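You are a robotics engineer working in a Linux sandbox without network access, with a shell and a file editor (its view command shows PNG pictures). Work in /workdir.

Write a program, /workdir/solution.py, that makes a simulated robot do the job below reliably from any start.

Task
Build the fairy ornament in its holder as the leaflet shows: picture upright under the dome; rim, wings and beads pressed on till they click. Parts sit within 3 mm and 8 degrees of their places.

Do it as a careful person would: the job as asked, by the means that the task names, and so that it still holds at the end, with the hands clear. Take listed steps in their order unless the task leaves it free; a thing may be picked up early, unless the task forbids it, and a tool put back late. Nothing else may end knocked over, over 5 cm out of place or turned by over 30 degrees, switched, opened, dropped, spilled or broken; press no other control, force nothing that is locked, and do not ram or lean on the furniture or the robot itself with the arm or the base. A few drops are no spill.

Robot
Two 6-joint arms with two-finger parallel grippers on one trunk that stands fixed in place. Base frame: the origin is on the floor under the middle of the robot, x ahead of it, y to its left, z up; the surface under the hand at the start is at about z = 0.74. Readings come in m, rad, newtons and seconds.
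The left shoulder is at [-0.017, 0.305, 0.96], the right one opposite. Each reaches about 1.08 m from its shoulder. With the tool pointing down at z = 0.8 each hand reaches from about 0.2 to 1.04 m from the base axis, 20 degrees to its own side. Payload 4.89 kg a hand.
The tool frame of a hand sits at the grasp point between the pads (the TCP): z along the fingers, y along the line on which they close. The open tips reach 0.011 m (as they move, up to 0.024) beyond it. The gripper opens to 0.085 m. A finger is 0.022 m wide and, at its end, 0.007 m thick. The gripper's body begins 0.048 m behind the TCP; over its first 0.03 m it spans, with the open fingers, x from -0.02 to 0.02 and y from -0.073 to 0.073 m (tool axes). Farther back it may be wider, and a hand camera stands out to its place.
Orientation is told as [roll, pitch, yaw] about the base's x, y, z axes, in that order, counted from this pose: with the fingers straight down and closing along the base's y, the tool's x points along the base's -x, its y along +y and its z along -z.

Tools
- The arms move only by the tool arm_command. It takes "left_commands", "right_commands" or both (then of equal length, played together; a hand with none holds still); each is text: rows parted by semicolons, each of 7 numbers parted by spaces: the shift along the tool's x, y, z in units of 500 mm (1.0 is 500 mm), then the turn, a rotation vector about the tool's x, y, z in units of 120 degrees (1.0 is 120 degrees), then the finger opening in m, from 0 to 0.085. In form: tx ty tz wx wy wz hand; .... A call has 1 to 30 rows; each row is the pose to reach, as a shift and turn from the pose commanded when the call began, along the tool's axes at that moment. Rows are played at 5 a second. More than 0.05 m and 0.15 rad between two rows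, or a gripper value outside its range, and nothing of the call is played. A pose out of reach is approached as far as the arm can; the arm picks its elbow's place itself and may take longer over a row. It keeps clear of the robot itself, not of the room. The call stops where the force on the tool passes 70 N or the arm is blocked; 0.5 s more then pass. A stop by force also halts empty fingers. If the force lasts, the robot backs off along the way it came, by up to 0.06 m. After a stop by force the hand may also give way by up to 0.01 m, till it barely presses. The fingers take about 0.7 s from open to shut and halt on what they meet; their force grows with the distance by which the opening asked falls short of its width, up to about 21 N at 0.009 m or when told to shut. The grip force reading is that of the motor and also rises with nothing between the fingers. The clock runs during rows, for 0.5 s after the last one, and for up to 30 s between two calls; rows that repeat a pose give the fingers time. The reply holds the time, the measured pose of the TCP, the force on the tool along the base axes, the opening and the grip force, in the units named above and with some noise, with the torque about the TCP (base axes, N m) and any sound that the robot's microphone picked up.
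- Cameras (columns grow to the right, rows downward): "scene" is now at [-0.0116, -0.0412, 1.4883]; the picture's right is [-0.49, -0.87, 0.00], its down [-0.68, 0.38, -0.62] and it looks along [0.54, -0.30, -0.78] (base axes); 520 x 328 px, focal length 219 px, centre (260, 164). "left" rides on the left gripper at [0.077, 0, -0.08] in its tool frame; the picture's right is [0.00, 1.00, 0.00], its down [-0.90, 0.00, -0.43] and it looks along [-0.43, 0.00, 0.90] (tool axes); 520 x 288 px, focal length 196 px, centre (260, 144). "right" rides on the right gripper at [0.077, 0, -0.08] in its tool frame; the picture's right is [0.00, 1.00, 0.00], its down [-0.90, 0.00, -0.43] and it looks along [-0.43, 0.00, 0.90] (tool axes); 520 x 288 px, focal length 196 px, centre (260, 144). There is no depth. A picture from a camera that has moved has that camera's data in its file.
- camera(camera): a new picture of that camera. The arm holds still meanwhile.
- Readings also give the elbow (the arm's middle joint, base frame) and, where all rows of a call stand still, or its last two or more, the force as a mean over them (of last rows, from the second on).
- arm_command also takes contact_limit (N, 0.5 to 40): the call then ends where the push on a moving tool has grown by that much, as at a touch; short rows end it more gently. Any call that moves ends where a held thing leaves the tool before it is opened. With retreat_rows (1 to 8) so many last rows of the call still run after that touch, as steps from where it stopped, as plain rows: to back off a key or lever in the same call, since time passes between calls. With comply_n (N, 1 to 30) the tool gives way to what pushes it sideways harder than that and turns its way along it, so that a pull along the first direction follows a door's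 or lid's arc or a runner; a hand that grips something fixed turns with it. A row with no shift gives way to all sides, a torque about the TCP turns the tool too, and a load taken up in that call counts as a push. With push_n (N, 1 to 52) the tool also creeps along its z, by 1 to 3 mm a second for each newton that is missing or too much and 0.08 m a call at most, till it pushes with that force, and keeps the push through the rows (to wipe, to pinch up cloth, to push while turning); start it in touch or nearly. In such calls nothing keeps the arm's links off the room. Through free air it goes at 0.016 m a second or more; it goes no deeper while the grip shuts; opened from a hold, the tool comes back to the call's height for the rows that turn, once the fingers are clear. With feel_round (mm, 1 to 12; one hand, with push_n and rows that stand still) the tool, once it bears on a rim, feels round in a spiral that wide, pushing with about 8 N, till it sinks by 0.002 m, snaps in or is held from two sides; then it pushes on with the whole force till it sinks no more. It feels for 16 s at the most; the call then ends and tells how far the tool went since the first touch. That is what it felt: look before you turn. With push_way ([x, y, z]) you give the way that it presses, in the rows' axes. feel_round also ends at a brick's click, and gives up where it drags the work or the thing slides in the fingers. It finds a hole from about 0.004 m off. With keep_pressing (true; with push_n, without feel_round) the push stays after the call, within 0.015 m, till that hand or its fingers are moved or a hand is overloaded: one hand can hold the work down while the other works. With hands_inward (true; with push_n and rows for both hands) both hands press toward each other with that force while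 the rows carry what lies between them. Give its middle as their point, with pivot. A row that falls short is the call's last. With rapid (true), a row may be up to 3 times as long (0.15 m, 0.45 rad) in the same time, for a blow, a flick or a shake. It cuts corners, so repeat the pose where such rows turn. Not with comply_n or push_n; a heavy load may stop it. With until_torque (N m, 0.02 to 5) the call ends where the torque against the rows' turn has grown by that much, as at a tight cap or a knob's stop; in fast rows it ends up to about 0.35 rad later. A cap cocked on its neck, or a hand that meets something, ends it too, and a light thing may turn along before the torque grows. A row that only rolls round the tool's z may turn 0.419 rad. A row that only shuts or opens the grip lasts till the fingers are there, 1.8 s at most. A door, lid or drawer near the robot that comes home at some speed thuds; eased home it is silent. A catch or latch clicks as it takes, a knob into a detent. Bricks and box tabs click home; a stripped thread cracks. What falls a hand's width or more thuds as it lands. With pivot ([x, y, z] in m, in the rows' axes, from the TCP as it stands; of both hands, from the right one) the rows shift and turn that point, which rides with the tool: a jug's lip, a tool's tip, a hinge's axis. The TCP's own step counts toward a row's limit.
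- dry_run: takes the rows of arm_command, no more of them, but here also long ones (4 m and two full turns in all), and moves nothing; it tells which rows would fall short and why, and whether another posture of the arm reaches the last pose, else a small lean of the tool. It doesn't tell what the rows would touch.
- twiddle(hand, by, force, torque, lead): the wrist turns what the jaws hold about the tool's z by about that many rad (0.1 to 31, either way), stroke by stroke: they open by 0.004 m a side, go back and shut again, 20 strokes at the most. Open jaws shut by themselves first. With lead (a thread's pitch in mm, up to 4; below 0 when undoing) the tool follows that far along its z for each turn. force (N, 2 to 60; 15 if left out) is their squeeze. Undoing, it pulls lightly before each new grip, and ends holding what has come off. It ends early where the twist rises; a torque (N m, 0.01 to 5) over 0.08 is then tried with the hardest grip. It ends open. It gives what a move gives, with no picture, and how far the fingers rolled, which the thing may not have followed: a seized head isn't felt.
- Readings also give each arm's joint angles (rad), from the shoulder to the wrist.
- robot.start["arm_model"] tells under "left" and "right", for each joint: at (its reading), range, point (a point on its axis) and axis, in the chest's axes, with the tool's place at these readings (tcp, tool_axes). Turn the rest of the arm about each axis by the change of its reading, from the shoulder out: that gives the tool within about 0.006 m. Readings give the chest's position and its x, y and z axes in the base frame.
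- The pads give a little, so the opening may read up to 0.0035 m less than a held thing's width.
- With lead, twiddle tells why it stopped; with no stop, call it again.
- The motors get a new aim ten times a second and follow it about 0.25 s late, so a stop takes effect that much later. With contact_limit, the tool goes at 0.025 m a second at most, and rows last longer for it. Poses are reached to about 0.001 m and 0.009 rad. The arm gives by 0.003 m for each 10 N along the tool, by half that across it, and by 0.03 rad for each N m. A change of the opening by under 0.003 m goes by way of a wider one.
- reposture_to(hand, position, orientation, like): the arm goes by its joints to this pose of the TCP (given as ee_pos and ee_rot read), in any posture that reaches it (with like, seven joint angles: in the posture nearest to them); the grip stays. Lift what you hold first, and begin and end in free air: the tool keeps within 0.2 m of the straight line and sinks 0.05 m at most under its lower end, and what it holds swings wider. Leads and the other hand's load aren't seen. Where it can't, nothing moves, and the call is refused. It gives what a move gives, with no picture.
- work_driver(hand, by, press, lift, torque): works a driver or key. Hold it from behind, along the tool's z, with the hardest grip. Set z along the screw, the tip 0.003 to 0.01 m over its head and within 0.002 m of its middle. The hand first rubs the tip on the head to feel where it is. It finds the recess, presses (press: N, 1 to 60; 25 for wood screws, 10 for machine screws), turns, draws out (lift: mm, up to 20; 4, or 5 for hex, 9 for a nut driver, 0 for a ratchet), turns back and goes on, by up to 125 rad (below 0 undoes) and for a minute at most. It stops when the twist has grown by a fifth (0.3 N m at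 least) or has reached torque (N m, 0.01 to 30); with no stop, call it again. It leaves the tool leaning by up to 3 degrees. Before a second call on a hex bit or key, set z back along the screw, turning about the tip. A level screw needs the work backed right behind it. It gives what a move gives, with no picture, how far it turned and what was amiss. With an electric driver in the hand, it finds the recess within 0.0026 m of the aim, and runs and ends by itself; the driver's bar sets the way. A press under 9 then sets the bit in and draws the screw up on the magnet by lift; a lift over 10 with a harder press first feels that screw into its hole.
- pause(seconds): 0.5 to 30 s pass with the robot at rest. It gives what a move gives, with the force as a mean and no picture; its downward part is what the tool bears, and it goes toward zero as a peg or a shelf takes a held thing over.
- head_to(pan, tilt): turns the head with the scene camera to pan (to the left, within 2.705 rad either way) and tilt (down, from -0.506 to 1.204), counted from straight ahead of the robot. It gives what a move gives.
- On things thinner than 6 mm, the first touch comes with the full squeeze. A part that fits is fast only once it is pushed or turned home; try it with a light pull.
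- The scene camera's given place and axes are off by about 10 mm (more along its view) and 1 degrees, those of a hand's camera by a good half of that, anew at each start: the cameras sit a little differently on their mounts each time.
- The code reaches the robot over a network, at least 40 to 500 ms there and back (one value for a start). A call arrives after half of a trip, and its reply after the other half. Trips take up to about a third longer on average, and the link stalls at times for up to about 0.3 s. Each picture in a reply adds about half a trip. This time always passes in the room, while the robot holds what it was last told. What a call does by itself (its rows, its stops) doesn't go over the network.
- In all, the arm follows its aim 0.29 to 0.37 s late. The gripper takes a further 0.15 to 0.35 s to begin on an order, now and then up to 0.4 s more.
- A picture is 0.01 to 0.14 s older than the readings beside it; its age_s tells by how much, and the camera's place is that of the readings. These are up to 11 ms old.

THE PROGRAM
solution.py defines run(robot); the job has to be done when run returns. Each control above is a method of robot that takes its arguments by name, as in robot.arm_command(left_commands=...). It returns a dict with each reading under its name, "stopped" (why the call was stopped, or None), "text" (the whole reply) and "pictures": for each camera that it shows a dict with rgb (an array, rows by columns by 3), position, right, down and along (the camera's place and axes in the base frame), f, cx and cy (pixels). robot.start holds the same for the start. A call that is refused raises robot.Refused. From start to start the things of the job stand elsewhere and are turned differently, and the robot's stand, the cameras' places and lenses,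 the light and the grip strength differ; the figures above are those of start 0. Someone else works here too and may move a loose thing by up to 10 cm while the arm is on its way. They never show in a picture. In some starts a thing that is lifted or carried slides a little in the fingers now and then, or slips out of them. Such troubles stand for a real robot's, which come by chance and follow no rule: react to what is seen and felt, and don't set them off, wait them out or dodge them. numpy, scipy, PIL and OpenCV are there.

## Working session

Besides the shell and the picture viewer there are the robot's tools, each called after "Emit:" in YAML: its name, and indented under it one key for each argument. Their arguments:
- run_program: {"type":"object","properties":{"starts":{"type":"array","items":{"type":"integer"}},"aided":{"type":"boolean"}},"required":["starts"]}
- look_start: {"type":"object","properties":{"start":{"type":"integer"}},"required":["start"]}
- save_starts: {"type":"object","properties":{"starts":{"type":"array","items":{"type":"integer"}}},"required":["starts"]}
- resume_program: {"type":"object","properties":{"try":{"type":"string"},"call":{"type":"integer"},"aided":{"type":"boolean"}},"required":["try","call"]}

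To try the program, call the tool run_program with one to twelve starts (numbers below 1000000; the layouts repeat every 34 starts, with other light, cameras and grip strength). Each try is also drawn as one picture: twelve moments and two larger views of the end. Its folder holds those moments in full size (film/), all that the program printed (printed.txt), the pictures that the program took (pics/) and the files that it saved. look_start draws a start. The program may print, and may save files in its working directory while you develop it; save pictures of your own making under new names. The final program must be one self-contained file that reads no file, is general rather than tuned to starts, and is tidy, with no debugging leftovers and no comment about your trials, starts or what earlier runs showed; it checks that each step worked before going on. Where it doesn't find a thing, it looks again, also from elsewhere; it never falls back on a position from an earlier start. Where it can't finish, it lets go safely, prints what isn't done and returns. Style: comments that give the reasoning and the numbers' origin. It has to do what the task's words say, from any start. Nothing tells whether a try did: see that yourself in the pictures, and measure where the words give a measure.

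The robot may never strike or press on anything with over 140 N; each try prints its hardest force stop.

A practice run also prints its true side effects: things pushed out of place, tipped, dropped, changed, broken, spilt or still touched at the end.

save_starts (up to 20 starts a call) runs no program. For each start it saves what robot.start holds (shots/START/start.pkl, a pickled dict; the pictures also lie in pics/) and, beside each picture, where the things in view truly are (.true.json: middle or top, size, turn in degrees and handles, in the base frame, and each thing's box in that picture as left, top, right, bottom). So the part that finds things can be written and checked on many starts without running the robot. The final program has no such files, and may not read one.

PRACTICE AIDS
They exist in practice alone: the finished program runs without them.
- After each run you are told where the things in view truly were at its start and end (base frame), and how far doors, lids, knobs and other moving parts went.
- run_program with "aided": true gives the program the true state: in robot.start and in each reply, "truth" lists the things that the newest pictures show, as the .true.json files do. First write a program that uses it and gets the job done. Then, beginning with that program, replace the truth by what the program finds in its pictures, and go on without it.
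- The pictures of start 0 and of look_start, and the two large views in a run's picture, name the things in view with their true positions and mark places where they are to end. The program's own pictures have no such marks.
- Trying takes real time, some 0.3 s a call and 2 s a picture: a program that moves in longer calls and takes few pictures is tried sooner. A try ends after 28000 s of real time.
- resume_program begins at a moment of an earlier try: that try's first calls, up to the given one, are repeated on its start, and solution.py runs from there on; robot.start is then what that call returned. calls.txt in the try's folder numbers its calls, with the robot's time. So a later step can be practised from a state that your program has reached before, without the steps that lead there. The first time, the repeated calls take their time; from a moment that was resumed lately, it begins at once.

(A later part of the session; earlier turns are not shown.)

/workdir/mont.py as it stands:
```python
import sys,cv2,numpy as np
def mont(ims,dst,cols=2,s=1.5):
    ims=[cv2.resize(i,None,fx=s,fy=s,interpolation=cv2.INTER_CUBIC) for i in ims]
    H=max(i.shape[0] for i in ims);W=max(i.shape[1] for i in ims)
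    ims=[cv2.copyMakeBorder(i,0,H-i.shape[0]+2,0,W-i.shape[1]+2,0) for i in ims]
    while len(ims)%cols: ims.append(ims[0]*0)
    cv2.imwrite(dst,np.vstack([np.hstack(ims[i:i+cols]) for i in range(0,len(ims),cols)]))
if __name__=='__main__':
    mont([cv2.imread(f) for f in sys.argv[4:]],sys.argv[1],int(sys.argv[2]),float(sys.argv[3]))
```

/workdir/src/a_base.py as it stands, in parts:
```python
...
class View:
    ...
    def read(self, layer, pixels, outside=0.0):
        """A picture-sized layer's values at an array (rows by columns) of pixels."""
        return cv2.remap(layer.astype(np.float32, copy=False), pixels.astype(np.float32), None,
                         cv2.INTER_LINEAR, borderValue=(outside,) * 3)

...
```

```bash
cd /workdir && ls && wc -l src/*.py && cat src/a_base.py
```

```text
base_lib.py
c0.npy
c1.npy
cal1.py
cal2.py
ds.py
fitshape.py
geo.py
lay.py
lib2.py
mont.py
pics
runs
shots
solution.py
src
start0
t1.py
t10.py
t2.py
t3.py
t4.py
t5.py
t6.py
t7.py
t8.py
t9.py
up.py
v
wing_p.npy
wing_y.npy
  399 src/a_base.py
  114 src/b_holder.py
  284 src/c_parts.py
   37 src/collect.py
  834 total
"""Builds the fairy ornament in its holder, with the right arm and its hand camera.

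The holder is found first and doubles as a calibration target for the camera.  Then each part
is taken in the leaflet's order: found, fitted with a model of its outline, gripped, checked in
the fingers, lowered by touch onto its place and checked there.

Lengths are in m and angles in rad.  A pose is [x, y, z, yaw, lean x, lean y]: a turn about the
vertical followed by a lean (a level rotation vector).  The hand's own axes are x ahead, y along
the line on which the fingers close and z up the wrist, so that yaw 0 is the rest posture.
"""
import itertools

import cv2
import numpy as np
from scipy import ndimage
from scipy.optimize import least_squares
from scipy.spatial.transform import Rotation

MM = 0.001
DEG = np.pi / 180
UP = np.array([0.0, 0.0, 1.0, 0.0, 0.0, 0.0])


class Trouble(Exception):
    """A step did not work out; the message says how."""


# ---------------------------------------------------------------------------------- poses

def pose(x=0.0, y=0.0, z=0.0, yaw=0.0, lean=(0.0, 0.0)):
    return np.array([x, y, z, yaw, *lean], float)


def wrap(angle, period=2 * np.pi):
    return (angle + period / 2) % period - period / 2


def rotation(vector):
    return cv2.Rodrigues(np.array(vector, float))[0]


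def axes(p):
    return rotation([p[4], p[5], 0]) @ rotation([0, 0, p[3]])


def pose_from(place, turn, yaw_near):
    """The pose of a place and a rotation matrix; the yaw counts whole turns as yaw_near does."""
    lean = np.array([-turn[1, 2], turn[0, 2], 0.0])
    size = np.linalg.norm(lean)
    if size > 1e-9:
        lean *= np.arctan2(size, turn[2, 2]) / size
    level = rotation(-lean) @ turn
    return pose(*place, yaw_near + wrap(np.arctan2(level[1, 0], level[0, 0]) - yaw_near), lean[:2])


def to_world(p, points):
    return points @ axes(p).T + p[:3]


def to_local(p, points):
    return (points - p[:3]) @ axes(p)


def chain(a, b):
    """Pose b, given in the axes of pose a."""
    return pose_from(to_world(a, b[:3]), axes(a) @ axes(b), a[3] + b[3])


def inverse(p):
    return pose_from(to_local(p, np.zeros(3)), axes(p).T, -p[3])


def tilt(p):
    return np.hypot(p[4], p[5])


def heading(angle):
    return np.stack([np.cos(angle), np.sin(angle)], -1)


def at_height(flat, z):
    return np.column_stack([flat, np.broadcast_to(z, len(flat))])


# ------------------------------------------------------------------------ the arm and hand

# The tool frame of the robot's calls is the hand's frame turned upside down about y.
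TOOL = np.diag([-1.0, 1.0, -1.0])
# From robot.start["arm_model"]: the right arm's first joint, the wrist's three offsets, the
# stretched length of upper arm and forearm (0.817) less a reserve, and the last joint's range
# (3.05) less a reserve.
SHOULDER = np.array([0.06, -0.42, 0.96])
WRIST_SIDE, WRIST_OUT, WRIST_UP = 0.127, 0.100, 0.242
ARM_LENGTH = 0.80
ROLL_RANGE = 2.9
FULLY_OPEN = 0.085
# The gripper's body as the robot's description gives it, and a generous box for the camera.
PALM = np.array([[-0.02, -0.045, 0.048], [0.02, 0.045, 0.078]])
HOUSING = np.array([[[-0.045, -0.06, 0.078], [0.045, 0.06, 0.2]],
                    [[-0.102, -0.045, 0.062], [-0.045, 0.045, 0.12]]])


def fingertip(opening):
    """How far the tips reach below the grasp point.

    The fingers swing on links 57 mm long, which gives the stated 11 mm when open and 24 mm
    when nearly shut.
    """
    return np.sqrt(0.0571 ** 2 - (opening / 2 - 0.0049) ** 2) - 0.0325


def finger_boxes(opening):
    """Both fingers as boxes (low corner, high corner) in the hand's axes.

    Pad, the backing behind it and two stretches of the linkage, as half width, span outward
    from the pad's face and span upward from the tip (mm; from the hand camera's pictures).
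    """
    boxes = []
    for half, out, up in ((11, (0, 7), (0, 38)), (8, (7, 14), (8, 40)),
                          (14, (0, 32), (39, 60)), (19, (0, 48), (54, 80))):
        for side in (1, -1):
            y = sorted(side * (opening / 2 + o * MM) for o in out)
            z = [u * MM - fingertip(opening) for u in up]
            boxes.append([[-half * MM, y[0], z[0]], [half * MM, y[1], z[1]]])
    return np.array(boxes)


def corners_of(box):
    return np.array(list(itertools.product(*np.transpose(box))))


def arm_strain(p):
    """The shares of its length and of its last joint's range that the arm needs for a pose."""
    turn = axes(p)
    wrist = p[:3] + WRIST_UP * turn[:, 2] - SHOULDER
    swing = np.arctan2(wrist[1], wrist[0]) - np.arcsin(min(1, WRIST_SIDE / np.hypot(*wrist[:2])))
    side = np.array([-np.sin(swing), np.cos(swing), 0])
    out = np.cross(side, turn[:, 2])
    out /= np.linalg.norm(out)
    stretch = np.linalg.norm(wrist - WRIST_OUT * out - WRIST_SIDE * side)
    roll = np.arctan2(out @ turn[:, 1], out @ turn[:, 0])
    roll = swing - p[3] + wrap(roll - swing + p[3])
    return stretch / ARM_LENGTH, abs(roll) / ROLL_RANGE


def in_reach(p):
    return max(arm_strain(p)) <= 1


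class Hand:
    """One arm.  It keeps the commanded pose (aim), since every call counts from that."""

    def __init__(self, robot, side):
        self.robot, self.side = robot, side
        self.reply = robot.start
        self.aim = pose()
        self.aim = self.pose
        self.opening = min(self.width, FULLY_OPEN)
        self.clicked = False

    @property
    def pose(self):
        turn = Rotation.from_euler('xyz', self.reply[self.side + '_ee_rot']).as_matrix()
        return pose_from(self.reply[self.side + '_ee_pos'], turn, self.aim[3])

    @property
    def width(self):
        return self.reply[self.side + '_gripper_width']

    def move(self, *goals, opening=None, step=0.04, hold=0, **options):
        """Goes through the goals on straight lines; tells whether it got to the last one."""
        if opening is not None:
            self.opening = opening
        path = [self.aim]
        for goal in goals:
            way = goal - path[-1]
            # Rows may be 0.05 m and 0.15 rad apart.
            rows = max(np.linalg.norm(way[:3]) / step, (abs(way[3]) + tilt(way)) / 0.14, 1)
            path += list(np.linspace(path[-1], goal, int(np.ceil(rows)) + 1)[1:])
        path = path[1:] + [path[-1]] * hold
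        # 22 rows turn by less than half a turn, so their rotation vectors are unambiguous.
        return all(self.play(path[k:k + 22], options) for k in range(0, len(path), 22))

    def play(self, path, options):
        tool = axes(self.aim) @ TOOL
        rows = []
        for p in path:
            shift = (p[:3] - self.aim[:3]) @ tool / 0.5
            turn = Rotation.from_matrix(tool.T @ axes(p) @ TOOL).as_rotvec() / (120 * DEG)
            rows.append(' '.join('%.6f' % v for v in (*shift, *turn, self.opening)))
        self.reply = self.robot.arm_command(**{self.side + '_commands': '; '.join(rows)}, **options)
        self.clicked |= 'snap' in self.reply['text']
        arrived = not self.reply['stopped'] and 'out of reach' not in self.reply['text']
        if arrived:
            self.aim = path[-1]
        else:
            self.aim = min(path, key=lambda p: np.linalg.norm(p[:3] - self.pose[:3])
                           + 0.1 * abs(wrap(p[3] - self.pose[3])))
        if not arrived or 'push_n' in options:
            self.aim = self.pose
        return arrived

    def grip(self, opening):
        self.move(self.aim, opening=opening, hold=2)

    def settle(self, goal, within=0.4 * MM):
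        """Takes out the 1 to 2 mm that joint friction leaves after a move."""
        for _ in range(4):
            miss = goal - self.pose
            if np.linalg.norm(miss[:2]) < within and abs(miss[2]) < 2 * within:
                break
            miss[3:] = 0
            self.move(self.aim + miss, hold=1)


# ------------------------------------------------------------------------------ the camera

# The hand camera as the robot's description gives it, in the hand's axes: its place, and its
# right, down and viewing directions as columns.
CAMERA_AT = np.array([-0.077, 0.0, 0.08])
CAMERA_AXES = rotation([0, -25.5 * DEG, 0]) @ np.array([[0.0, 1, 0], [1, 0, 0], [0, 0, -1]])


class Camera:
    """What is learnt about the hand camera during a run."""

    def __init__(self):
        self.mount = np.zeros(6)    # shift and turn from the stated mount
        self.bias = np.zeros(3)     # the pictures' places less the arm's readings
        self.white = None           # the bare table's colour


class View:
    """One picture of the hand camera, in units of the bare table's colour."""

    def __init__(self, picture, opening, camera):
        self.camera, self.opening = camera, opening
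        rgb = picture['rgb'].astype(np.float32)
        if camera.white is None:
            camera.white = np.median(rgb[:len(rgb) // 2].reshape(-1, 3), axis=0)
        self.image = rgb / camera.white
        self.turn = np.array([picture[k] for k in ('right', 'down', 'along')]).T @ CAMERA_AXES.T
        self.place = np.array(picture['position']) - self.turn @ CAMERA_AT
        self.focal = picture['f']
        self.centre = np.array([picture['cx'], picture['cy']]) - 0.5
        self.clear = self.beside_fingers()

    @property
    def hand(self):
        return pose_from(self.place - self.camera.bias, self.turn, 0)

    @property
    def eye(self):
        return self.place - self.camera.bias + self.turn @ (CAMERA_AT + self.camera.mount[:3])

    @property
    def axes(self):
        return self.turn @ CAMERA_AXES @ rotation(self.camera.mount[3:])

    def project(self, points):
        seen = (points - self.eye) @ self.axes
        return seen[..., :2] / np.maximum(seen[..., 2:], 0.005) * self.focal + self.centre

    def on_level(self, pixel, z):
        """The point at height z that a pixel shows."""
        ray = self.axes @ np.append((np.asarray(pixel) - self.centre) / self.focal, 1)
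        return self.eye + ray * (z - self.eye[2]) / min(ray[2], -1e-3)

    def cover(self, solids, margin=0):
        """The pixels that convex solids (given by their corners) cover."""
        mask = np.zeros(self.image.shape[:2], np.uint8)
        for corners in solids:
            hull = cv2.convexHull(np.round(self.project(corners) * 8).astype(np.int32))
            cv2.fillConvexPoly(mask, hull, 1, shift=3)
        return cv2.dilate(mask, np.ones((2 * margin + 1,) * 2, np.uint8)) > 0

    def beside_fingers(self):
        hand = self.hand
        return ~self.cover([to_world(hand, corners_of(box))
                            for box in [*finger_boxes(self.opening), PALM]], margin=2)

    def read(self, layer, pixels, outside=0.0):
        """A picture-sized layer's values at an array (rows by columns) of pixels."""
        return cv2.remap(layer.astype(np.float32, copy=False), pixels.astype(np.float32), None,
                         cv2.INTER_LINEAR, borderValue=(outside,) * 3)

    def from_above(self, layer, chart, z):
        """A layer redrawn on a chart for things at height z, and where it can be trusted."""
        pixels = self.project(chart.points(z))
        return self.read(layer, pixels), self.read(self.clear, pixels) > 0.99


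class Chart:
    """A level grid: rows run along x and columns along y."""

    def __init__(self, middle, half, cell):
        self.cell = cell
        count = np.round(np.broadcast_to(half, 2) / cell).astype(int)
        self.corner = np.asarray(middle[:2]) - count * cell
        self.shape = tuple(2 * count + 1)

    def place(self, index):
        return self.corner + np.asarray(index) * self.cell

    def points(self, z):
        flat = self.place(np.moveaxis(np.indices(self.shape), 0, -1))
        return np.dstack([flat, np.full(self.shape, z)])

    def fill(self, outlines, yaw=0.0):
        """The cells that level polygons cover, when turned by yaw."""
        mask = np.zeros(self.shape, np.uint8)
        for outline in outlines:
            turned = to_world(pose(yaw=yaw), at_height(outline[:, :2], 0))[:, :2]
            corners = (turned - self.corner)[:, ::-1] / self.cell
            cv2.fillPoly(mask, [np.round(corners * 16).astype(np.int32)], 1, shift=4)
        return mask.astype(np.float32)

    def around(self, cells, near, far):
        """The cells between two distances from the given ones."""
        distance = cv2.distanceTransform((cells == 0).astype(np.uint8), cv2.DIST_L2, 5) * self.cell
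        return ((distance > near) & (distance <= far)).astype(np.float32)


def ramp(value, low, high):
    return np.clip((value - low) / (high - low), 0, 1)


def hue_and_strength(colour):
    """Hue in degrees (0 is red-pink, 90 yellow) and chroma as a share of the brightness."""
    r, g, b = np.moveaxis(colour, -1, 0)
    across, along = r - g, ((r + g) / 2 - b) * 1.155
    return np.arctan2(along, across) / DEG, 3 * np.hypot(across, along) / (r + g + b + 0.05)


def tint(hue, spread, weakest):
    """A test for a colour: 1 within the spread of its hue, fading to 0 at twice that."""
    def likeness(colour):
        h, strength = hue_and_strength(colour)
        return (ramp(abs(wrap(h - hue, 360)), 2 * spread, spread)
                * ramp(strength, 0.6 * weakest, weakest)).astype(np.float32)
    return likeness


def strongest(response, steps):
    """Where along each row a response peaks (between samples), and how high."""
    k = np.clip(response.argmax(1), 1, len(steps) - 2)
    a, b, c = (response[np.arange(len(k)), k + j] for j in (-1, 0, 1))
    between = np.clip((a - c) / np.minimum(2 * (a - 2 * b + c), -1e-9), -1, 1)
    return steps[k] + between * (steps[1] - steps[0]), b


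def across_edge(view, pixels, normals, reach):
    """Colour profiles across an outline, their steps in pixels, and which are in plain view."""
    steps = np.arange(-reach - 2, reach + 2.01, 0.25)
    line = pixels[:, None] + normals[:, None] * steps[:, None]
    middle = line[:, abs(steps) <= 1.5]
    return view.read(view.image, line, 1.0), steps, view.read(view.clear, middle).min(1) > 0.99


def slope(profiles):
    """Change per pixel along the profiles, smoothed over 0.6 pixels against the grain."""
    return 4 * ndimage.gaussian_filter1d(profiles, 2.4, axis=1, order=1, mode='nearest')


def merged(views, test, chart, z):
    """A test on the pictures, drawn on a chart for things at height z.

    Each picture counts by the square of the pixels that it has per cell, so the near and steep
    ones prevail.  Cells that no picture shows get 0.
    """
    total = weight = 0
    for view in views:
        layer, seen = view.from_above(test(view.image), chart, z)
        rays = chart.points(z) - view.eye
        share = seen * (rays[..., 2] / np.linalg.norm(rays, axis=-1) ** 3) ** 2
        total, weight = total + share * layer, weight + share
    return (total / (weight + 1e-6)).astype(np.float32)


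def matches(layers, chart, stencils, yaws, count=1, apart=0.02):
    """Slides turned stencils over layers and lists the best (score, place, yaw).

    stencils(yaw) gives for each layer the cells where it should be 1 and those where it should
    be 0.  The score is the difference of the two means, so a perfect match has 1.
    """
    best, best_yaw = np.full(chart.shape, -1.0), np.zeros(chart.shape)
    for yaw in yaws:
        score = np.mean([cv2.filter2D(layer, -1, full / full.sum() - empty / empty.sum(),
                                      borderType=cv2.BORDER_REPLICATE)
                         for layer, (full, empty) in zip(layers, stencils(yaw))], axis=0)
        best_yaw[score > best] = yaw
        best = np.maximum(best, score)
    found = []
    for _ in range(count):
        index = np.unravel_index(best.argmax(), best.shape)
        found.append((best[index], chart.place(index), best_yaw[index]))
        cv2.circle(best, (int(index[1]), int(index[0])), int(apart / chart.cell), -1, -1)
    return found
```

```bash
cd /workdir && cat src/b_holder.py && cat src/collect.py && cat ds.py
```

```text
# ------------------------------------------------------------------------------ the holder

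# Measured in close pictures.  The holder's frame has its origin on top of the wooden block,
# under the middle of the ornament's back, with x toward the hanging ring.
BLOCK_HALF = np.array([84.5, 56.3]) * MM
BLOCK_HEIGHT = 18 * MM
BLOCK_ROUNDING = 0.8 * MM
PLATE = 3 * MM
PLATE_OVAL = np.array([33.5, 27.9]) * MM
ARM_HALF = 8.1 * MM
# Each arm of the back, as the middle of its round end and the way it points.
ARMS = [(np.array([x, side * y]) * MM, side * way * DEG)
        for x, y, way in ((18.2, 42.5, 72.7), (-21.2, 40.5, 111.1)) for side in (1, -1)]
TAIL, RING = -69.0 * MM, 66.5 * MM
STATED_TABLE = 0.74
WOOD = tint(63, 12, 0.35)


def ellipse(half, count=48):
    return heading(np.linspace(0, 2 * np.pi, count, endpoint=False)) * half


def rectangle(half):
    return np.array([[1, 1], [-1, 1], [-1, -1], [1, -1]]) * half


def hull(*point_sets):
    return cv2.convexHull(np.vstack(point_sets).astype(np.float32))[:, 0].astype(float)


def plate_outlines():
    bars = [(end, end - 0.03 * heading(way)) for end, way in ARMS]
    bars += [((TAIL, 0), (0.0515, 0)), ((RING, 0), (RING, 0))]
    return [ellipse(PLATE_OVAL)] + [hull(ellipse(ARM_HALF) + a, ellipse(ARM_HALF) + b)
                                    for a, b in bars]


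def holder_edges():
    """Points on the edges between wood and not wood: places, outward normals, is it the plate."""
    pieces = []
    for end, way in ARMS + [(np.array([TAIL, 0]), np.pi), (np.array([RING, 0]), 0)]:
        normals = heading(way + np.linspace(-80, 80, 13) * DEG)
        pieces.append((end + ARM_HALF * normals, normals, True))
    flanks = [(end, way, 0, 0.011) for end, way in ARMS]
    flanks += [(np.zeros(2), way, 0.037, 0.049) for way in (0, np.pi)]
    for (end, way, near, far), side in itertools.product(flanks, (1, -1)):
        normal = heading(way + side * np.pi / 2)
        spine = end - np.linspace(near, far, 7)[:, None] * heading(way)
        pieces.append((spine + ARM_HALF * normal, np.tile(normal, (7, 1)), True))
    corners = rectangle(BLOCK_HALF)
    for k in range(4):
        share = np.linspace(0.05, 0.95, 30)[:, None]
        pieces.append((corners[k - 1] * (1 - share) + corners[k] * share,
                       np.tile(heading(k * np.pi / 2), (30, 1)), False))
    return (np.vstack([p[0] for p in pieces]), np.vstack([p[1] for p in pieces]),
            np.concatenate([np.full(len(p[0]), p[2]) for p in pieces]))


def match_holder(view, middle, half, cell, yaws):
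    """The best place for a wooden block with the star-shaped back on it: score and pose."""
    z = STATED_TABLE + BLOCK_HEIGHT
    chart, stamp = Chart(middle, half, cell), Chart((0, 0), 0.115, cell)

    def stencils(yaw):
        block, plate = stamp.fill([rectangle(BLOCK_HALF)], yaw), stamp.fill(plate_outlines(), yaw)
        return [(block - plate, plate + stamp.around(block, 0, 0.008) / 2)]

    score, place, yaw = matches([merged([view], WOOD, chart, z)], chart, stencils, yaws)[0]
    return score, pose(*place, z, yaw)


def calibrate(views, holder):
    """Fits the camera's mount and the holder's pose to the holder's edges in several views.

    Returns the holder's pose and the median miss in pixels.
    """
    camera = views[0].camera
    flat, outward, of_plate = holder_edges()
    points = at_height(flat, np.where(of_plate, PLATE, -BLOCK_ROUNDING))

    def unpack(values):
        camera.mount = values[:6]
        return pose(*values[6:])

    values = np.concatenate([camera.mount, holder[:4]])
    for reach in (9, 6, 4, 2.5, 1.5):
        holder, sightings = unpack(values), []
        for view in views:
            # Only edges that face away are used: the others lie in shadow or mirror the wood.
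            away = ((to_local(holder, view.eye)[:2] - flat) * outward).sum(1) < -3 * MM
            pixels = view.project(to_world(holder, points))
            along = at_height(outward @ [[0, 1], [-1, 0]], 0) * 0.1 * MM
            normals = (view.project(to_world(holder, points + along)) - pixels) @ [[0, 1], [-1, 0]]
            normals /= np.linalg.norm(normals, axis=1, keepdims=True)
            profiles, steps, seen = across_edge(view, pixels, normals, reach)
            # Red less blue is 0 on the table and on steel, whatever the light, and high on wood.
            rise = slope(profiles[..., 0] - profiles[..., 2]) * np.where(of_plate, 1, -1)[:, None]
            offset, strength = strongest(rise * (abs(steps) <= reach), steps)
            keep = seen & away & (strength > 0.06)
            sightings.append((view, points[keep], (pixels + normals * offset[:, None])[keep],
                              normals[keep]))

        def misses(values):
            holder = unpack(values)
            return np.concatenate([((view.project(to_world(holder, used)) - found) * normals).sum(1)
                                   for view, used, found, normals in sightings])

        if sum(len(s[1]) for s in sightings) < 60 * len(views):
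            raise Trouble("the holder's edges don't show")
        fit = least_squares(misses, values, loss='cauchy', f_scale=reach / 6, x_scale=MM, max_nfev=20)
        values = fit.x
    return unpack(values), np.median(abs(fit.fun))


def run(robot):
    import pickle
    log=[]
    try: collect(robot,log)
    finally: pickle.dump(log,open('log.pkl','wb'))
def collect(robot,log):
    left=Hand(robot,'left'); left.move(pose(*left.aim[:2],1.09),pose(.42,.48,1.09))
    hand=Hand(robot,'right'); cam=Camera(); offs=[]; T={}
    def look(p,tag,opening=FULLY_OPEN):
        p=p.copy()
        while arm_strain(p)[0]>1.01:
            d=p[:2]-SHOULDER[:2]; p[:2]-=d/np.linalg.norm(d)*.005
        if not hand.move(p,hold=2,opening=opening): print('!!',tag,hand.reply['text'][-300:])
        o=robot.camera(camera='right'); q=dict(o['pictures']['right']); q.update(tag=tag,truth=o.get('truth'),read={k:v for k,v in hand.reply.items() if k not in('truth','pictures')}); log.append(q)
        for t in q['truth'] or []: T[t['name'],round(t['centre'][0],2)]=t
        v=View(q,hand.width,cam); offs.append(v.place-hand.pose[:3]); cam.bias=np.median(offs,0); return v
    v=look(pose(.58,-.35,1.04),'over')
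    s,h=match_holder(v,(.7,-.35),.35,.003,np.arange(-90,90,10)*DEG); print('over',round(s,2),h[:4].round(3))
    if np.cos(h[3])<0: h[3]+=np.pi
    V=[]
    for yaw,lean,back,z in((0,0,-.03,.10),(0,-20,.0,.075),(90,25,-.05,.055),(90,-20,0,.075),(0,0,-.03,.06),(-90,25,-.05,.055),(-90,-20,0,.075)):
        d=heading(yaw*DEG); V.append(look(pose(*(h[:2]-back*d),h[2]+z,yaw*DEG,lean*DEG*np.array([-d[1],d[0]])),'holder'))
        if len(V)==1: s,h=match_holder(V[0],h,.14,.001,h[3]+np.arange(-10,11,2)*DEG); print('close',round(s,2),h[:4].round(3))
    h,m=calibrate(V,h); print('cal',(h[:4]*1000).round(1),round(m,3),(cam.mount*1000).round(1),'bias',(cam.bias*1000).round(2),np.std(offs,0).round(5))
    hand.move(pose(*h[:2],.88))
    for k,dx in enumerate((-.22,-.05,.115)):
        for dy in (-.3,-.03,.24)[::1 if k%2==0 else -1]: look(pose(h[0]+dx,h[1]+dy,.88),'survey')
    for (n,_),t in list(T.items()):
        if n in('glass dome','dusted clay oval','pearl bead','brass rim'):
            c=np.array(t['centre'])
            if n=='glass dome': print(t)
            for yaw,fw,z in ((0,.04,.07),(50,0,.055))[:2 if n!='pearl bead' else 1]:
                p=pose(*(c[:2]+fw*heading(yaw*DEG)),c[2]+z,yaw*DEG); p[0]=min(p[0],h[0]+.135)
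                hand.move(pose(*hand.aim[:2],.85,hand.aim[3]),pose(min(p[0],h[0]+.08),p[1],.85,p[3])) if arm_strain(p)[0]<.99 else hand.move(pose(*hand.aim[:2],.85,hand.aim[3]))
                look(p,n)
    hand.move(pose(*h[:2],.9))
import pickle,time,glob,sys
from mont import mont
SRC=''.join(open(f).read() for f in sorted(glob.glob('src/[a-e]_*.py')))
exec(SRC)
np.set_printoptions(suppress=True,precision=2,linewidth=170)
RUNS=sorted(glob.glob('runs/00[89]_*'))
import os
def load(r):
    L=pickle.load(open(r+'/log.pkl','rb')); cam=Camera(); V=[View(q,q['read']['right_gripper_width'],cam) for q in L]
    cam.bias=np.median([v.place-q['read']['right_ee_pos'] for v,q in zip(V,L)],0)
    for v,q in zip(V,L): v.tag=q['tag']; v.truth=q['truth']; v.rgb=q['rgb']
    if os.path.exists(r+'/cal.npy'): x=np.load(r+'/cal.npy'); cam.mount=x[:6]; h=x[6:]
    else:
        H=[t for q in L for t in q['truth'] if t['name']=='ornament back'][0]['centre']
        U=[v for v in V if v.tag=='holder']; h,m=calibrate(U,pose(H[0],H[1],.758))
        h,m=calibrate(U+[v for v in V if v.tag=='survey' and abs(v.eye[0]-H[0])<.2],h); np.save(r+'/cal.npy',np.r_[cam.mount,h])
    for v in V: v.clear=v.beside_fingers()
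    return V,h
BOSS={'pink wing':(-16.1,-23.4),'purple wing':(-16.1,23.4),'yellow wing':(13,-15.2),'green wing':(13,15.2)}
def truth(views):
    T={}
    for v in views:
        for t in v.truth:
            p=pose(*t['centre'][:2],t['centre'][2]-t['size'][2]/2,wrap((t['yaw']+90)*DEG))
            if t['name'] in BOSS: p[:2]=to_world(p,np.r_[BOSS[t['name']],0]*MM)[:2]
            T[t['name'],round(p[0],2),round(p[1],2)]=p
    return [(k[0],p) for k,p in T.items()]
```

```bash
cd /workdir && cat src/c_parts.py && cat t6.py t8.py
```

```text
# ------------------------------------------------------------------------------- the parts

# Hues, their spread and the least chroma, relative to the bare table.
PINK, PURPLE, GREEN = tint(3, 14, 0.35), tint(-76, 18, 0.28), tint(165, 22, 0.28)
YELLOW, BRASS = tint(80, 6, 0.8), tint(70, 9, 0.75)
LILAC, CREAM, MOSS = tint(-45, 16, 0.25), tint(78, 6, 0.25), tint(105, 20, 0.4)


def greenness(colour):
    """Green less red as a share of the brightness: +0.06 on the glass, -0.04 on paper."""
    return 3 * (colour[..., 1] - colour[..., 0]) / (colour.sum(-1) + 0.05)


def greyness(colour):
    return ramp(hue_and_strength(colour)[1], 0.4, 0.2)


def prism(outline, low, high):
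    return np.vstack([at_height(outline, low), at_height(outline, high)])


def shifted(values, pixels):
    """Profiles as they read so many pixels farther out."""
    count = values.shape[1]
    return values[:, np.clip(np.arange(count) + int(4 * pixels), 0, count - 1)]


class Part:
    """A part: its shape as convex solids, how it looks, how it is held and where it goes.

    Its frame has the origin in the middle of its underside (of a wing, under the hub) and the
    axes that the holder's frame has once the part is in place.
    """
    period = 2 * np.pi      # the turn after which it looks the same
    levels = (2 * MM,)      # heights over the table at which its stencil is tried
    face = 2 * MM           # the height of what the stencil shows, over the underside
    lowest = -1.0           # the outline is not traced below this, where it lies in shadow
    least_score = 0.45
    click = True

    def __init__(self, name, colour, solids, place):
        self.name, self.colour, self.solids, self.place = name, colour, solids, place
        self.traced = solids
        self.height = max(s[:, 2].max() for s in solids)
        self.radius = max(np.linalg.norm(s[:, :2], axis=1).max() for s in solids)

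    def tests(self):
        return [self.colour]

    def stencils(self, stamp, yaw):
        body = stamp.fill([hull(s[:, :2]) for s in self.solids], yaw)
        return [(body, stamp.around(body, MM, 6 * MM))]

    def search(self, views, chart, table, count):
        """Rough poses, the likeliest first, from stencils laid over the charted pictures."""
        stamp = Chart((0, 0), self.radius + 8 * MM, chart.cell)
        yaws = np.arange(0, self.period - 1e-6, 10 * DEG)
        found = []
        for z in table + np.array(self.levels):
            layers = [merged(views, test, chart, z) for test in self.tests()]
            found += [(score, pose(*place, z - self.face, yaw)) for score, place, yaw in
                      matches(layers, chart, lambda yaw: self.stencils(stamp, yaw), yaws, count)]
        return [p for score, p in sorted(found, key=lambda f: -f[0]) if score > self.least_score]

    def evidence(self, profiles):
        """How much each step of the profiles looks like the outline; 1 is barely enough.

        Shadows change the brightness only, so it counts for less than the colour.
        """
        change = slope(profiles)
        change -= 0.6 * change.mean(-1, keepdims=True)
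        alike = self.colour(profiles)
        leaves = shifted(alike, -1.5) - np.maximum(shifted(alike, 1.5), shifted(alike, 2.5))
        return np.linalg.norm(change, axis=-1) * ramp(leaves, 0, 0.5) / 0.04

    def outline(self, view, p):
        """Points of the outline in a view: in the part's frame, as pixels, outward normals."""
        rings = []
        for solid in self.traced:
            pixels = view.project(to_world(p, solid)).astype(np.float32)
            order = cv2.convexHull(pixels, returnPoints=False)[:, 0]
            rings.append((solid[np.append(order, order[0])], pixels[np.append(order, order[0])]))
        pieces = []
        for points, pixels in rings:
            sides = np.diff(pixels, axis=0)
            run = np.append(0, np.cumsum(np.linalg.norm(sides, axis=1)))
            marks = np.arange(0, run[-1], max(1.5, run[-1] / 150))
            k = np.searchsorted(run, marks, 'right') - 1
            share = ((marks - run[k]) / np.diff(run)[k])[:, None]
            at = pixels[k] + sides[k] * share
            free = [all(cv2.pointPolygonTest(other, tuple(map(float, u)), True) < -0.7
                        for _, other in rings if other is not pixels) for u in at]
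            local = points[k] * (1 - share) + points[k + 1] * share
            normals = sides[k] @ [[0, -1], [1, 0]] / np.diff(run)[k, None]
            pieces.append(np.hstack([local, normals])[free & (local[:, 2] > self.lowest)])
        points, normals = np.hsplit(np.vstack(pieces), [3])
        return points, view.project(to_world(p, points)), normals

    def sightings(self, view, p, reach):
        """Where the outline really shows: points, pixels, normals; and how many are in view."""
        points, pixels, normals = self.outline(view, p)
        profiles, steps, seen = across_edge(view, pixels, normals, reach)
        # The nearer of two equal edges is taken, and no edge counts as more than 3 times enough.
        evidence = self.evidence(profiles)
        response = 3 * np.tanh(evidence / 3) + 0.3 * np.sqrt(evidence)
        offset, height = strongest(response * (abs(steps) <= reach) * (1 - 0.02 * abs(steps)), steps)
        keep = seen & (height > 1)
        return points[keep], (pixels + normals * offset[:, None])[keep], normals[keep], seen.sum()

    def fit(self, views, start, give, frame=None, reaches=(6, 4, 2.5, 1.5)):
        """The pose whose outline lies on the edges in the views, and the share of it that does.

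        give is how far each of the pose's six numbers is expected to be off.  With a frame, the
        pose is counted in that frame.
        """
        def placed(p):
            return p if frame is None else chain(frame, p)

        def misses(p):
            world = placed(p)
            return np.concatenate([((view.project(to_world(world, points)) - found) * normals).sum(1)
                                   for view, (points, found, normals, _) in zip(views, seen)])

        def cost(change):
            # Neighbouring points err together, so each is trusted to a pixel only; far misses
            # are flattened out as belonging to something else.
            miss, knee = misses(start + change * give), reach / 4
            return np.append(np.sign(miss) * knee * np.sqrt(np.log1p((miss / knee) ** 2)), change)

        change = np.zeros(6)
        for reach in reaches:
            seen = [self.sightings(view, placed(start + change * give), reach) for view in views]
            change = least_squares(cost, change, max_nfev=8).x
        in_view = sum(s[3] for s in seen)
        fitted = start + change * give
        return fitted, (abs(misses(fitted)) < 0.8).sum() / max(in_view, 20)


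class Oval(Part):
    """The clay oval.  Its picture is upright with the lilac ground toward the tail."""
    half = np.array([27, 21]) * MM
    face = 6 * MM
    levels = (24 * MM, 6 * MM)      # on its drying rest, or on the table
    click = False

    def __init__(self):
        super().__init__('oval', lambda c: np.maximum.reduce([LILAC(c), CREAM(c), MOSS(c)]),
                         [prism(ellipse(self.half), 0, self.face)], pose(z=PLATE))
        self.traced = [at_height(ellipse(self.half - 0.2 * MM), self.face)]

    def tests(self):
        return [LILAC, YELLOW]

    def stencils(self, stamp, yaw):
        rim = ellipse(self.half)
        ends = [stamp.fill([hull(rim[side * rim[:, 0] > 16 * MM])], yaw) for side in (-1, 1)]
        return [(end, stamp.around(end, 3 * MM, 9 * MM)) for end in ends]


class Dome(Part):
    """The glass dome: a faint green tint, and a thin bright line round the top of its skirt."""
    half = Oval.half
    period = np.pi
    face = 6 * MM
    levels = (6 * MM, 13 * MM, 21 * MM)     # on the table, leaning on or lying on another part
    least_score = 0.25
    click = False

    def __init__(self):
        super().__init__('dome', self.glass, [np.vstack([
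            prism(ellipse(self.half), 0, self.face), at_height(ellipse(self.half / 2), 12 * MM)])],
            pose(z=PLATE + Oval.face))
        self.traced = [at_height(ellipse(self.half - 0.3 * MM), self.face)]

    @staticmethod
    def glass(image):
        smooth = cv2.GaussianBlur(image, (0, 0), 1)
        return ramp(greenness(smooth), 0.02, 0.04) * greyness(smooth)

    @staticmethod
    def thin_lines(image):
        green = np.log(cv2.GaussianBlur(image[..., 1], (0, 0), 0.5) + 0.1)
        lines = ramp(cv2.morphologyEx(green, cv2.MORPH_TOPHAT, np.ones((4, 4))), 0.03, 0.09)
        return cv2.dilate(lines, np.ones((2, 2)))

    def tests(self):
        return [self.glass, self.thin_lines]

    def stencils(self, stamp, yaw):
        inner = stamp.fill([ellipse(self.half - 2 * MM)], yaw)
        outside = stamp.around(inner, 4 * MM, 8 * MM)
        return [(inner, outside), (stamp.around(inner, 0, 2.5 * MM), outside)]

    def evidence(self, profiles):
        green = np.log(ndimage.gaussian_filter1d(profiles[..., 1], 1.5, axis=1) + 0.1)
        line = np.minimum(green - shifted(green, -1.5), green - shifted(green, 1.5))
        bend = 2 * green - shifted(green, -1.5) - shifted(green, 1.5)
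        return np.maximum(bend, 0) * ramp(line, -0.02, 0.02) / 0.06


class Rim(Part):
    half = np.array([33.5, 27.5]) * MM
    period = np.pi
    face = 11 * MM
    levels = (face,)
    lowest = 3 * MM

    def __init__(self):
        super().__init__('rim', BRASS, [prism(ellipse(self.half), 0, 15 * MM)], pose(z=PLATE))
        # The edges are rounded, so the outline shows a little inside them.
        self.traced = [prism(ellipse(self.half - 0.7 * MM), 0, 14.5 * MM)]

    def stencils(self, stamp, yaw):
        body = stamp.fill([ellipse(self.half - MM)], yaw)
        hole = stamp.fill([ellipse(self.half - 7 * MM)], yaw)
        middle = stamp.fill([ellipse(self.half - 14 * MM)], yaw)
        return [(body - hole, middle + stamp.around(body, 3 * MM, 8 * MM))]

    def outline(self, view, p):
        """The outer outline, and the near half of the lip, where one looks past it."""
        lip = at_height(ellipse(self.half - 8.2 * MM, 90), 14.5 * MM)
        pixels = view.project(to_world(p, lip))
        sides = np.roll(pixels, -1, 0) - np.roll(pixels, 1, 0)
        normals = sides @ [[0, -1], [1, 0]] / np.linalg.norm(sides, axis=1, keepdims=True)
        near = ((to_local(p, view.eye) - lip)[:, :2] * lip[:, :2]).sum(1) > 0
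        return [np.vstack([outer, inner[near]])
                for outer, inner in zip(super().outline(view, p), (lip, pixels, normals))]


class Wing(Part):
    """A flat blade with a round hub, whose square hole goes on a square peg."""
    half = np.array([8, 8]) * MM
    # A blade is the hull of these circles (x, y, radius in mm; for the wings on the left).
    UPPER = ((0, 0, 8), (28, 30.1, 2), (38, 53.5, 3.1), (15.1, 36.2, 16.2))
    LOWER = ((0, 0, 8), (-12.4, 24.6, 12.3), (-30.5, 35.7, 3))

    def __init__(self, name, colour, circles, peg):
        side = np.sign(peg[1])
        blade = hull(*[(ellipse(r, 32) + (x, side * y)) * MM for x, y, r in circles])
        hub = np.vstack([prism(ellipse(self.half, 32), 0, 11 * MM),
                         at_height(ellipse(self.half - MM, 32), 12 * MM)])
        super().__init__(name, colour, [prism(blade, 0, 2.5 * MM), hub], pose(*peg, PLATE))


class Bead(Part):
    """A pearl bead: a short cylinder with a round top, and a round hole underneath."""
    half = np.array([7.7, 7.7]) * MM
    period = 10 * DEG
    face = 8 * MM
    levels = (face,)
    lowest = 4 * MM
    least_score = 0.3

    def __init__(self, name, x):
        rise = np.linspace(0, 80, 6) * DEG
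        cap = [at_height(ellipse(self.half * np.cos(a), 24), 7.5 * MM * (1 + np.sin(a))) for a in rise]
        super().__init__(name, self.pearl, [np.vstack([at_height(ellipse(self.half, 24), 0), *cap])],
                         pose(x, 0, PLATE))

    @staticmethod
    def pearl(image):
        """Grey and brighter than what lies around it."""
        light = np.log(image.mean(-1) + 0.1)
        around = cv2.medianBlur(np.uint8(np.clip(100 * light + 150, 0, 255)), 61) / 100 - 1.5
        return ramp(light - around, 0, 0.3) * greyness(image)

    def evidence(self, profiles):
        darkens = -slope(np.log(profiles.mean(-1) + 0.1))
        colours = slope(abs(profiles[..., 0] - profiles[..., 2]))
        return np.maximum.reduce([darkens, colours, 0 * colours]) * shifted(greyness(profiles), -1.5) / 0.04


def leaflet_steps():
    """The parts in the leaflet's order, each with its place in the holder's frame."""
    upper_left, upper_right, lower_left, lower_right = (end for end, _ in ARMS)
    return [Oval(), Dome(), Rim(),
            Wing('pink wing', PINK, Wing.UPPER, upper_left),
            Wing('purple wing', PURPLE, Wing.UPPER, upper_right),
            Wing('yellow wing', YELLOW, Wing.LOWER, lower_left),
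            Wing('green wing', GREEN, Wing.LOWER, lower_right),
            Bead('top bead', 47.4 * MM), Bead('upper tail bead', -47.4 * MM),
            Bead('lower tail bead', -69.4 * MM)]

from ds import *
NAMES={'oval':'dusted clay oval','dome':'glass dome','rim':'brass rim','top bead':'pearl bead'}
for r in RUNS:
    V,h=load(r); T=truth(V); S=[v for v in V if v.tag=='survey']; table=h[2]-.018
    chart=Chart(h[:2]+[-.04,-.03],(.3,.47),.0015); print(r,end=' ')
    for part in leaflet_steps()[:8]:
        t0=time.time(); C=part.search(S,chart,table,6 if 'bead' in part.name else 2); t1=time.time()
        out=[]
        for c in C:
            tp=min((p for n,p in T if n==NAMES.get(part.name,part.name)),key=lambda p:np.linalg.norm(p[:2]-c[:2])); d=np.linalg.norm(tp[:2]-c[:2])
            out.append('%.0f/%.0f'%(d*1000,wrap(c[3]-tp[3],part.period)/DEG) if d<.03 else 'X(%.2f,%.2f)'%tuple(c[:2]-h[:2]))
        print(part.name[:4],*out,end=' | ')
    print(round(t1-t0,1))
from ds import *
import ds
NAMES={'oval':'dusted clay oval','dome':'glass dome','rim':'brass rim','top bead':'pearl bead'}
def draw(part,v,p,size=50):
    P,u,n=part.outline(v,p); _,f,_,_=part.sightings(v,p,1.5); m=u.mean(0).round().astype(int)
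    im=cv2.resize(cv2.copyMakeBorder(v.rgb[...,::-1],200,200,200,200,0)[m[1]+200-size:m[1]+200+size,m[0]+200-size:m[0]+200+size],(300,300),interpolation=cv2.INTER_CUBIC); k=150/size
    for pts,c in((u,(0,0,255)),(f,(255,255,0))):
        for q in ((pts-m+size+.5)*k).astype(int): im[q[1]:q[1]+1,q[0]:q[0]+1]=c
    return im
if __name__=='__main__':
  ims=[]
  for r in RUNS:
    V,h=load(r); T=truth(V); table=h[2]-.018; print(r,'table %.1f'%(table*1000))
    for part in [leaflet_steps()[k] for k in(0,1,2,7)]:
        n=NAMES[part.name]; C=[v for v in V if v.tag==n]
        if 'bead' in n: C=C[:1]
        tp=min((p for m,p in T if m==n),key=lambda p:np.linalg.norm(C[0].project(p[:3])-[260,110]))
        t0=time.time(); c=part.search(C[:1],Chart(tp,.06,.001),table,1)
        if not c: print('  ',part.name,'none'); continue
        give=np.array([.01,.01,.01,.5,.2,.2]) if len(C)>1 else np.array([.01,.01,.0003,.5,.003,.003])
        p,q=max((part.fit(C,k,give) for k in c),key=lambda f:f[1]); d=p-tp
        o=[]
        for v in C:
            s=tp.copy(); s[4:]=p[4:]*(tilt(p)>.1); s[2]=p[2] if tilt(p)>.1 else s[2]+table-.74; a,qq=part.fit([v],s,np.array([.01,.01,.00001,.5,.0001,.0001])); o.append('%s %.1f q%.2f'%((a-tp)[:2]*1000,wrap((a-tp)[3],part.period)/DEG,qq))
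        print('  ',part.name,d[:3]*1000,'yaw %.1f'%(wrap(d[3],part.period)/DEG),'lean',p[4:]/DEG,'q %.2f'%q,'|',*o)
        if r in RUNS[:5:2]+RUNS[3:4]: ims.append(draw(part,C[-1],p,20 if 'bead' in n else 60))
  mont(ims,'v/a.png',4,1)
```

```bash
cd /workdir && cat lay.py mont.py; ls runs runs/009* start0/pics; python3 -c "
import json;print(open('start0/pics/000_scene.true.json').read()[:3000])" 2>/dev/null | head -60
```

```text
import json,glob,pickle,numpy as np,cv2
from mont import mont
def things(s):
    T={}
    for f in glob.glob(f'shots/{s}/pics/*.true.json'):
        for t in json.load(open(f))['things']: T[(t['name'],tuple(t['centre']))]=t
    return list(T.values())
def holder(T):
    f=min(t['centre'] for t in T if t['name']=='picket fence'); return [f[0]+.06,f[1]-.365]
if __name__=='__main__':
  ims=[];A=[]
  for s in range(34):
    T=things(s); H=holder(T)
    im=np.full((170,290,3),255,np.uint8); k=330
    P=lambda x,y:(int(145-(y-H[1]-.03)*k),int(80-(x-H[0])*k))
    cv2.rectangle(im,P(H[0]+.084,H[1]+.056),P(H[0]-.084,H[1]-.056),(100,150,200),-1)
    cv2.line(im,P(H[0]+.195,H[1]+.165),P(H[0]+.195,H[1]-.255),(0,0,0),2)
    cv2.circle(im,P(.06,-.42),int(.92*k),(0,0,255),1)
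    for t in T:
        n=t['name'];c=t['centre'];sz=t['size']
        col={'pink':(150,80,255),'purp':(200,50,130),'gree':(0,150,0),'yell':(0,210,230),'pear':(90,90,90),'glas':(255,150,0),'bras':(0,120,170),'dryi':(100,150,200),'dust':(0,0,255)}.get(n[:4],(0,0,0))
        if n=='ornament back': continue
        a=np.radians(t['yaw']);R=np.array([[np.cos(a),-np.sin(a)],[np.sin(a),np.cos(a)]])
        if n[:4] in('glas','bras','dust','pear'):
            u=np.linspace(0,6.28,24);V=np.c_[np.cos(u),np.sin(u)]*sz[:2]/2
        else: V=np.array([[1,1],[1,-1],[-1,-1],[-1,1]])*sz[:2]/2
        cv2.polylines(im,[np.array([P(*v) for v in V@R.T+c[:2]])],True,col,1,cv2.LINE_AA)
    cv2.putText(im,'%d (%.2f)'%(s,H[0]),(2,12),0,.45,(0,0,0),1); ims.append(im)
    st=pickle.load(open(f'shots/{s}/start.pkl','rb')); A.append(np.r_[st['left_ee_pos'],st['right_ee_pos'],st['right_ee_rot'],st['left_ee_rot']])
  mont(ims,'v/a.png',6,1)
  print(np.min(A,0),np.max(A,0))
import sys,cv2,numpy as np
def mont(ims,dst,cols=2,s=1.5):
    ims=[cv2.resize(i,None,fx=s,fy=s,interpolation=cv2.INTER_CUBIC) for i in ims]
    H=max(i.shape[0] for i in ims);W=max(i.shape[1] for i in ims)
    ims=[cv2.copyMakeBorder(i,0,H-i.shape[0]+2,0,W-i.shape[1]+2,0) for i in ims]
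    while len(ims)%cols: ims.append(ims[0]*0)
    cv2.imwrite(dst,np.vstack([np.hstack(ims[i:i+cols]) for i in range(0,len(ims),cols)]))
if __name__=='__main__':
    mont([cv2.imread(f) for f in sys.argv[4:]],sys.argv[1],int(sys.argv[2]),float(sys.argv[3]))
runs:
003_start6
004_start0
005_start0
006_start0
007_start0
008_start1
008_start6
008_start7
009_start23
009_start31
009_start39
009_start49
009_start52
009_start60

runs/009_start23:
cal.npy
calls.txt
film
film.png
log.pkl
pics
printed.txt
solution.py

runs/009_start31:
cal.npy
calls.txt
film
film.png
log.pkl
pics
printed.txt
solution.py

runs/009_start39:
cal.npy
calls.txt
film
film.png
log.pkl
pics
printed.txt
solution.py

runs/009_start49:
cal.npy
calls.txt
film
film.png
log.pkl
pics
printed.txt
solution.py

runs/009_start52:
cal.npy
calls.txt
film
film.png
log.pkl
pics
printed.txt
solution.py

runs/009_start60:
cal.npy
calls.txt
film
film.png
log.pkl
pics
printed.txt
solution.py

start0/pics:
000_left.json
000_left.png
000_right.json
000_right.png
000_scene.json
000_scene.png
```

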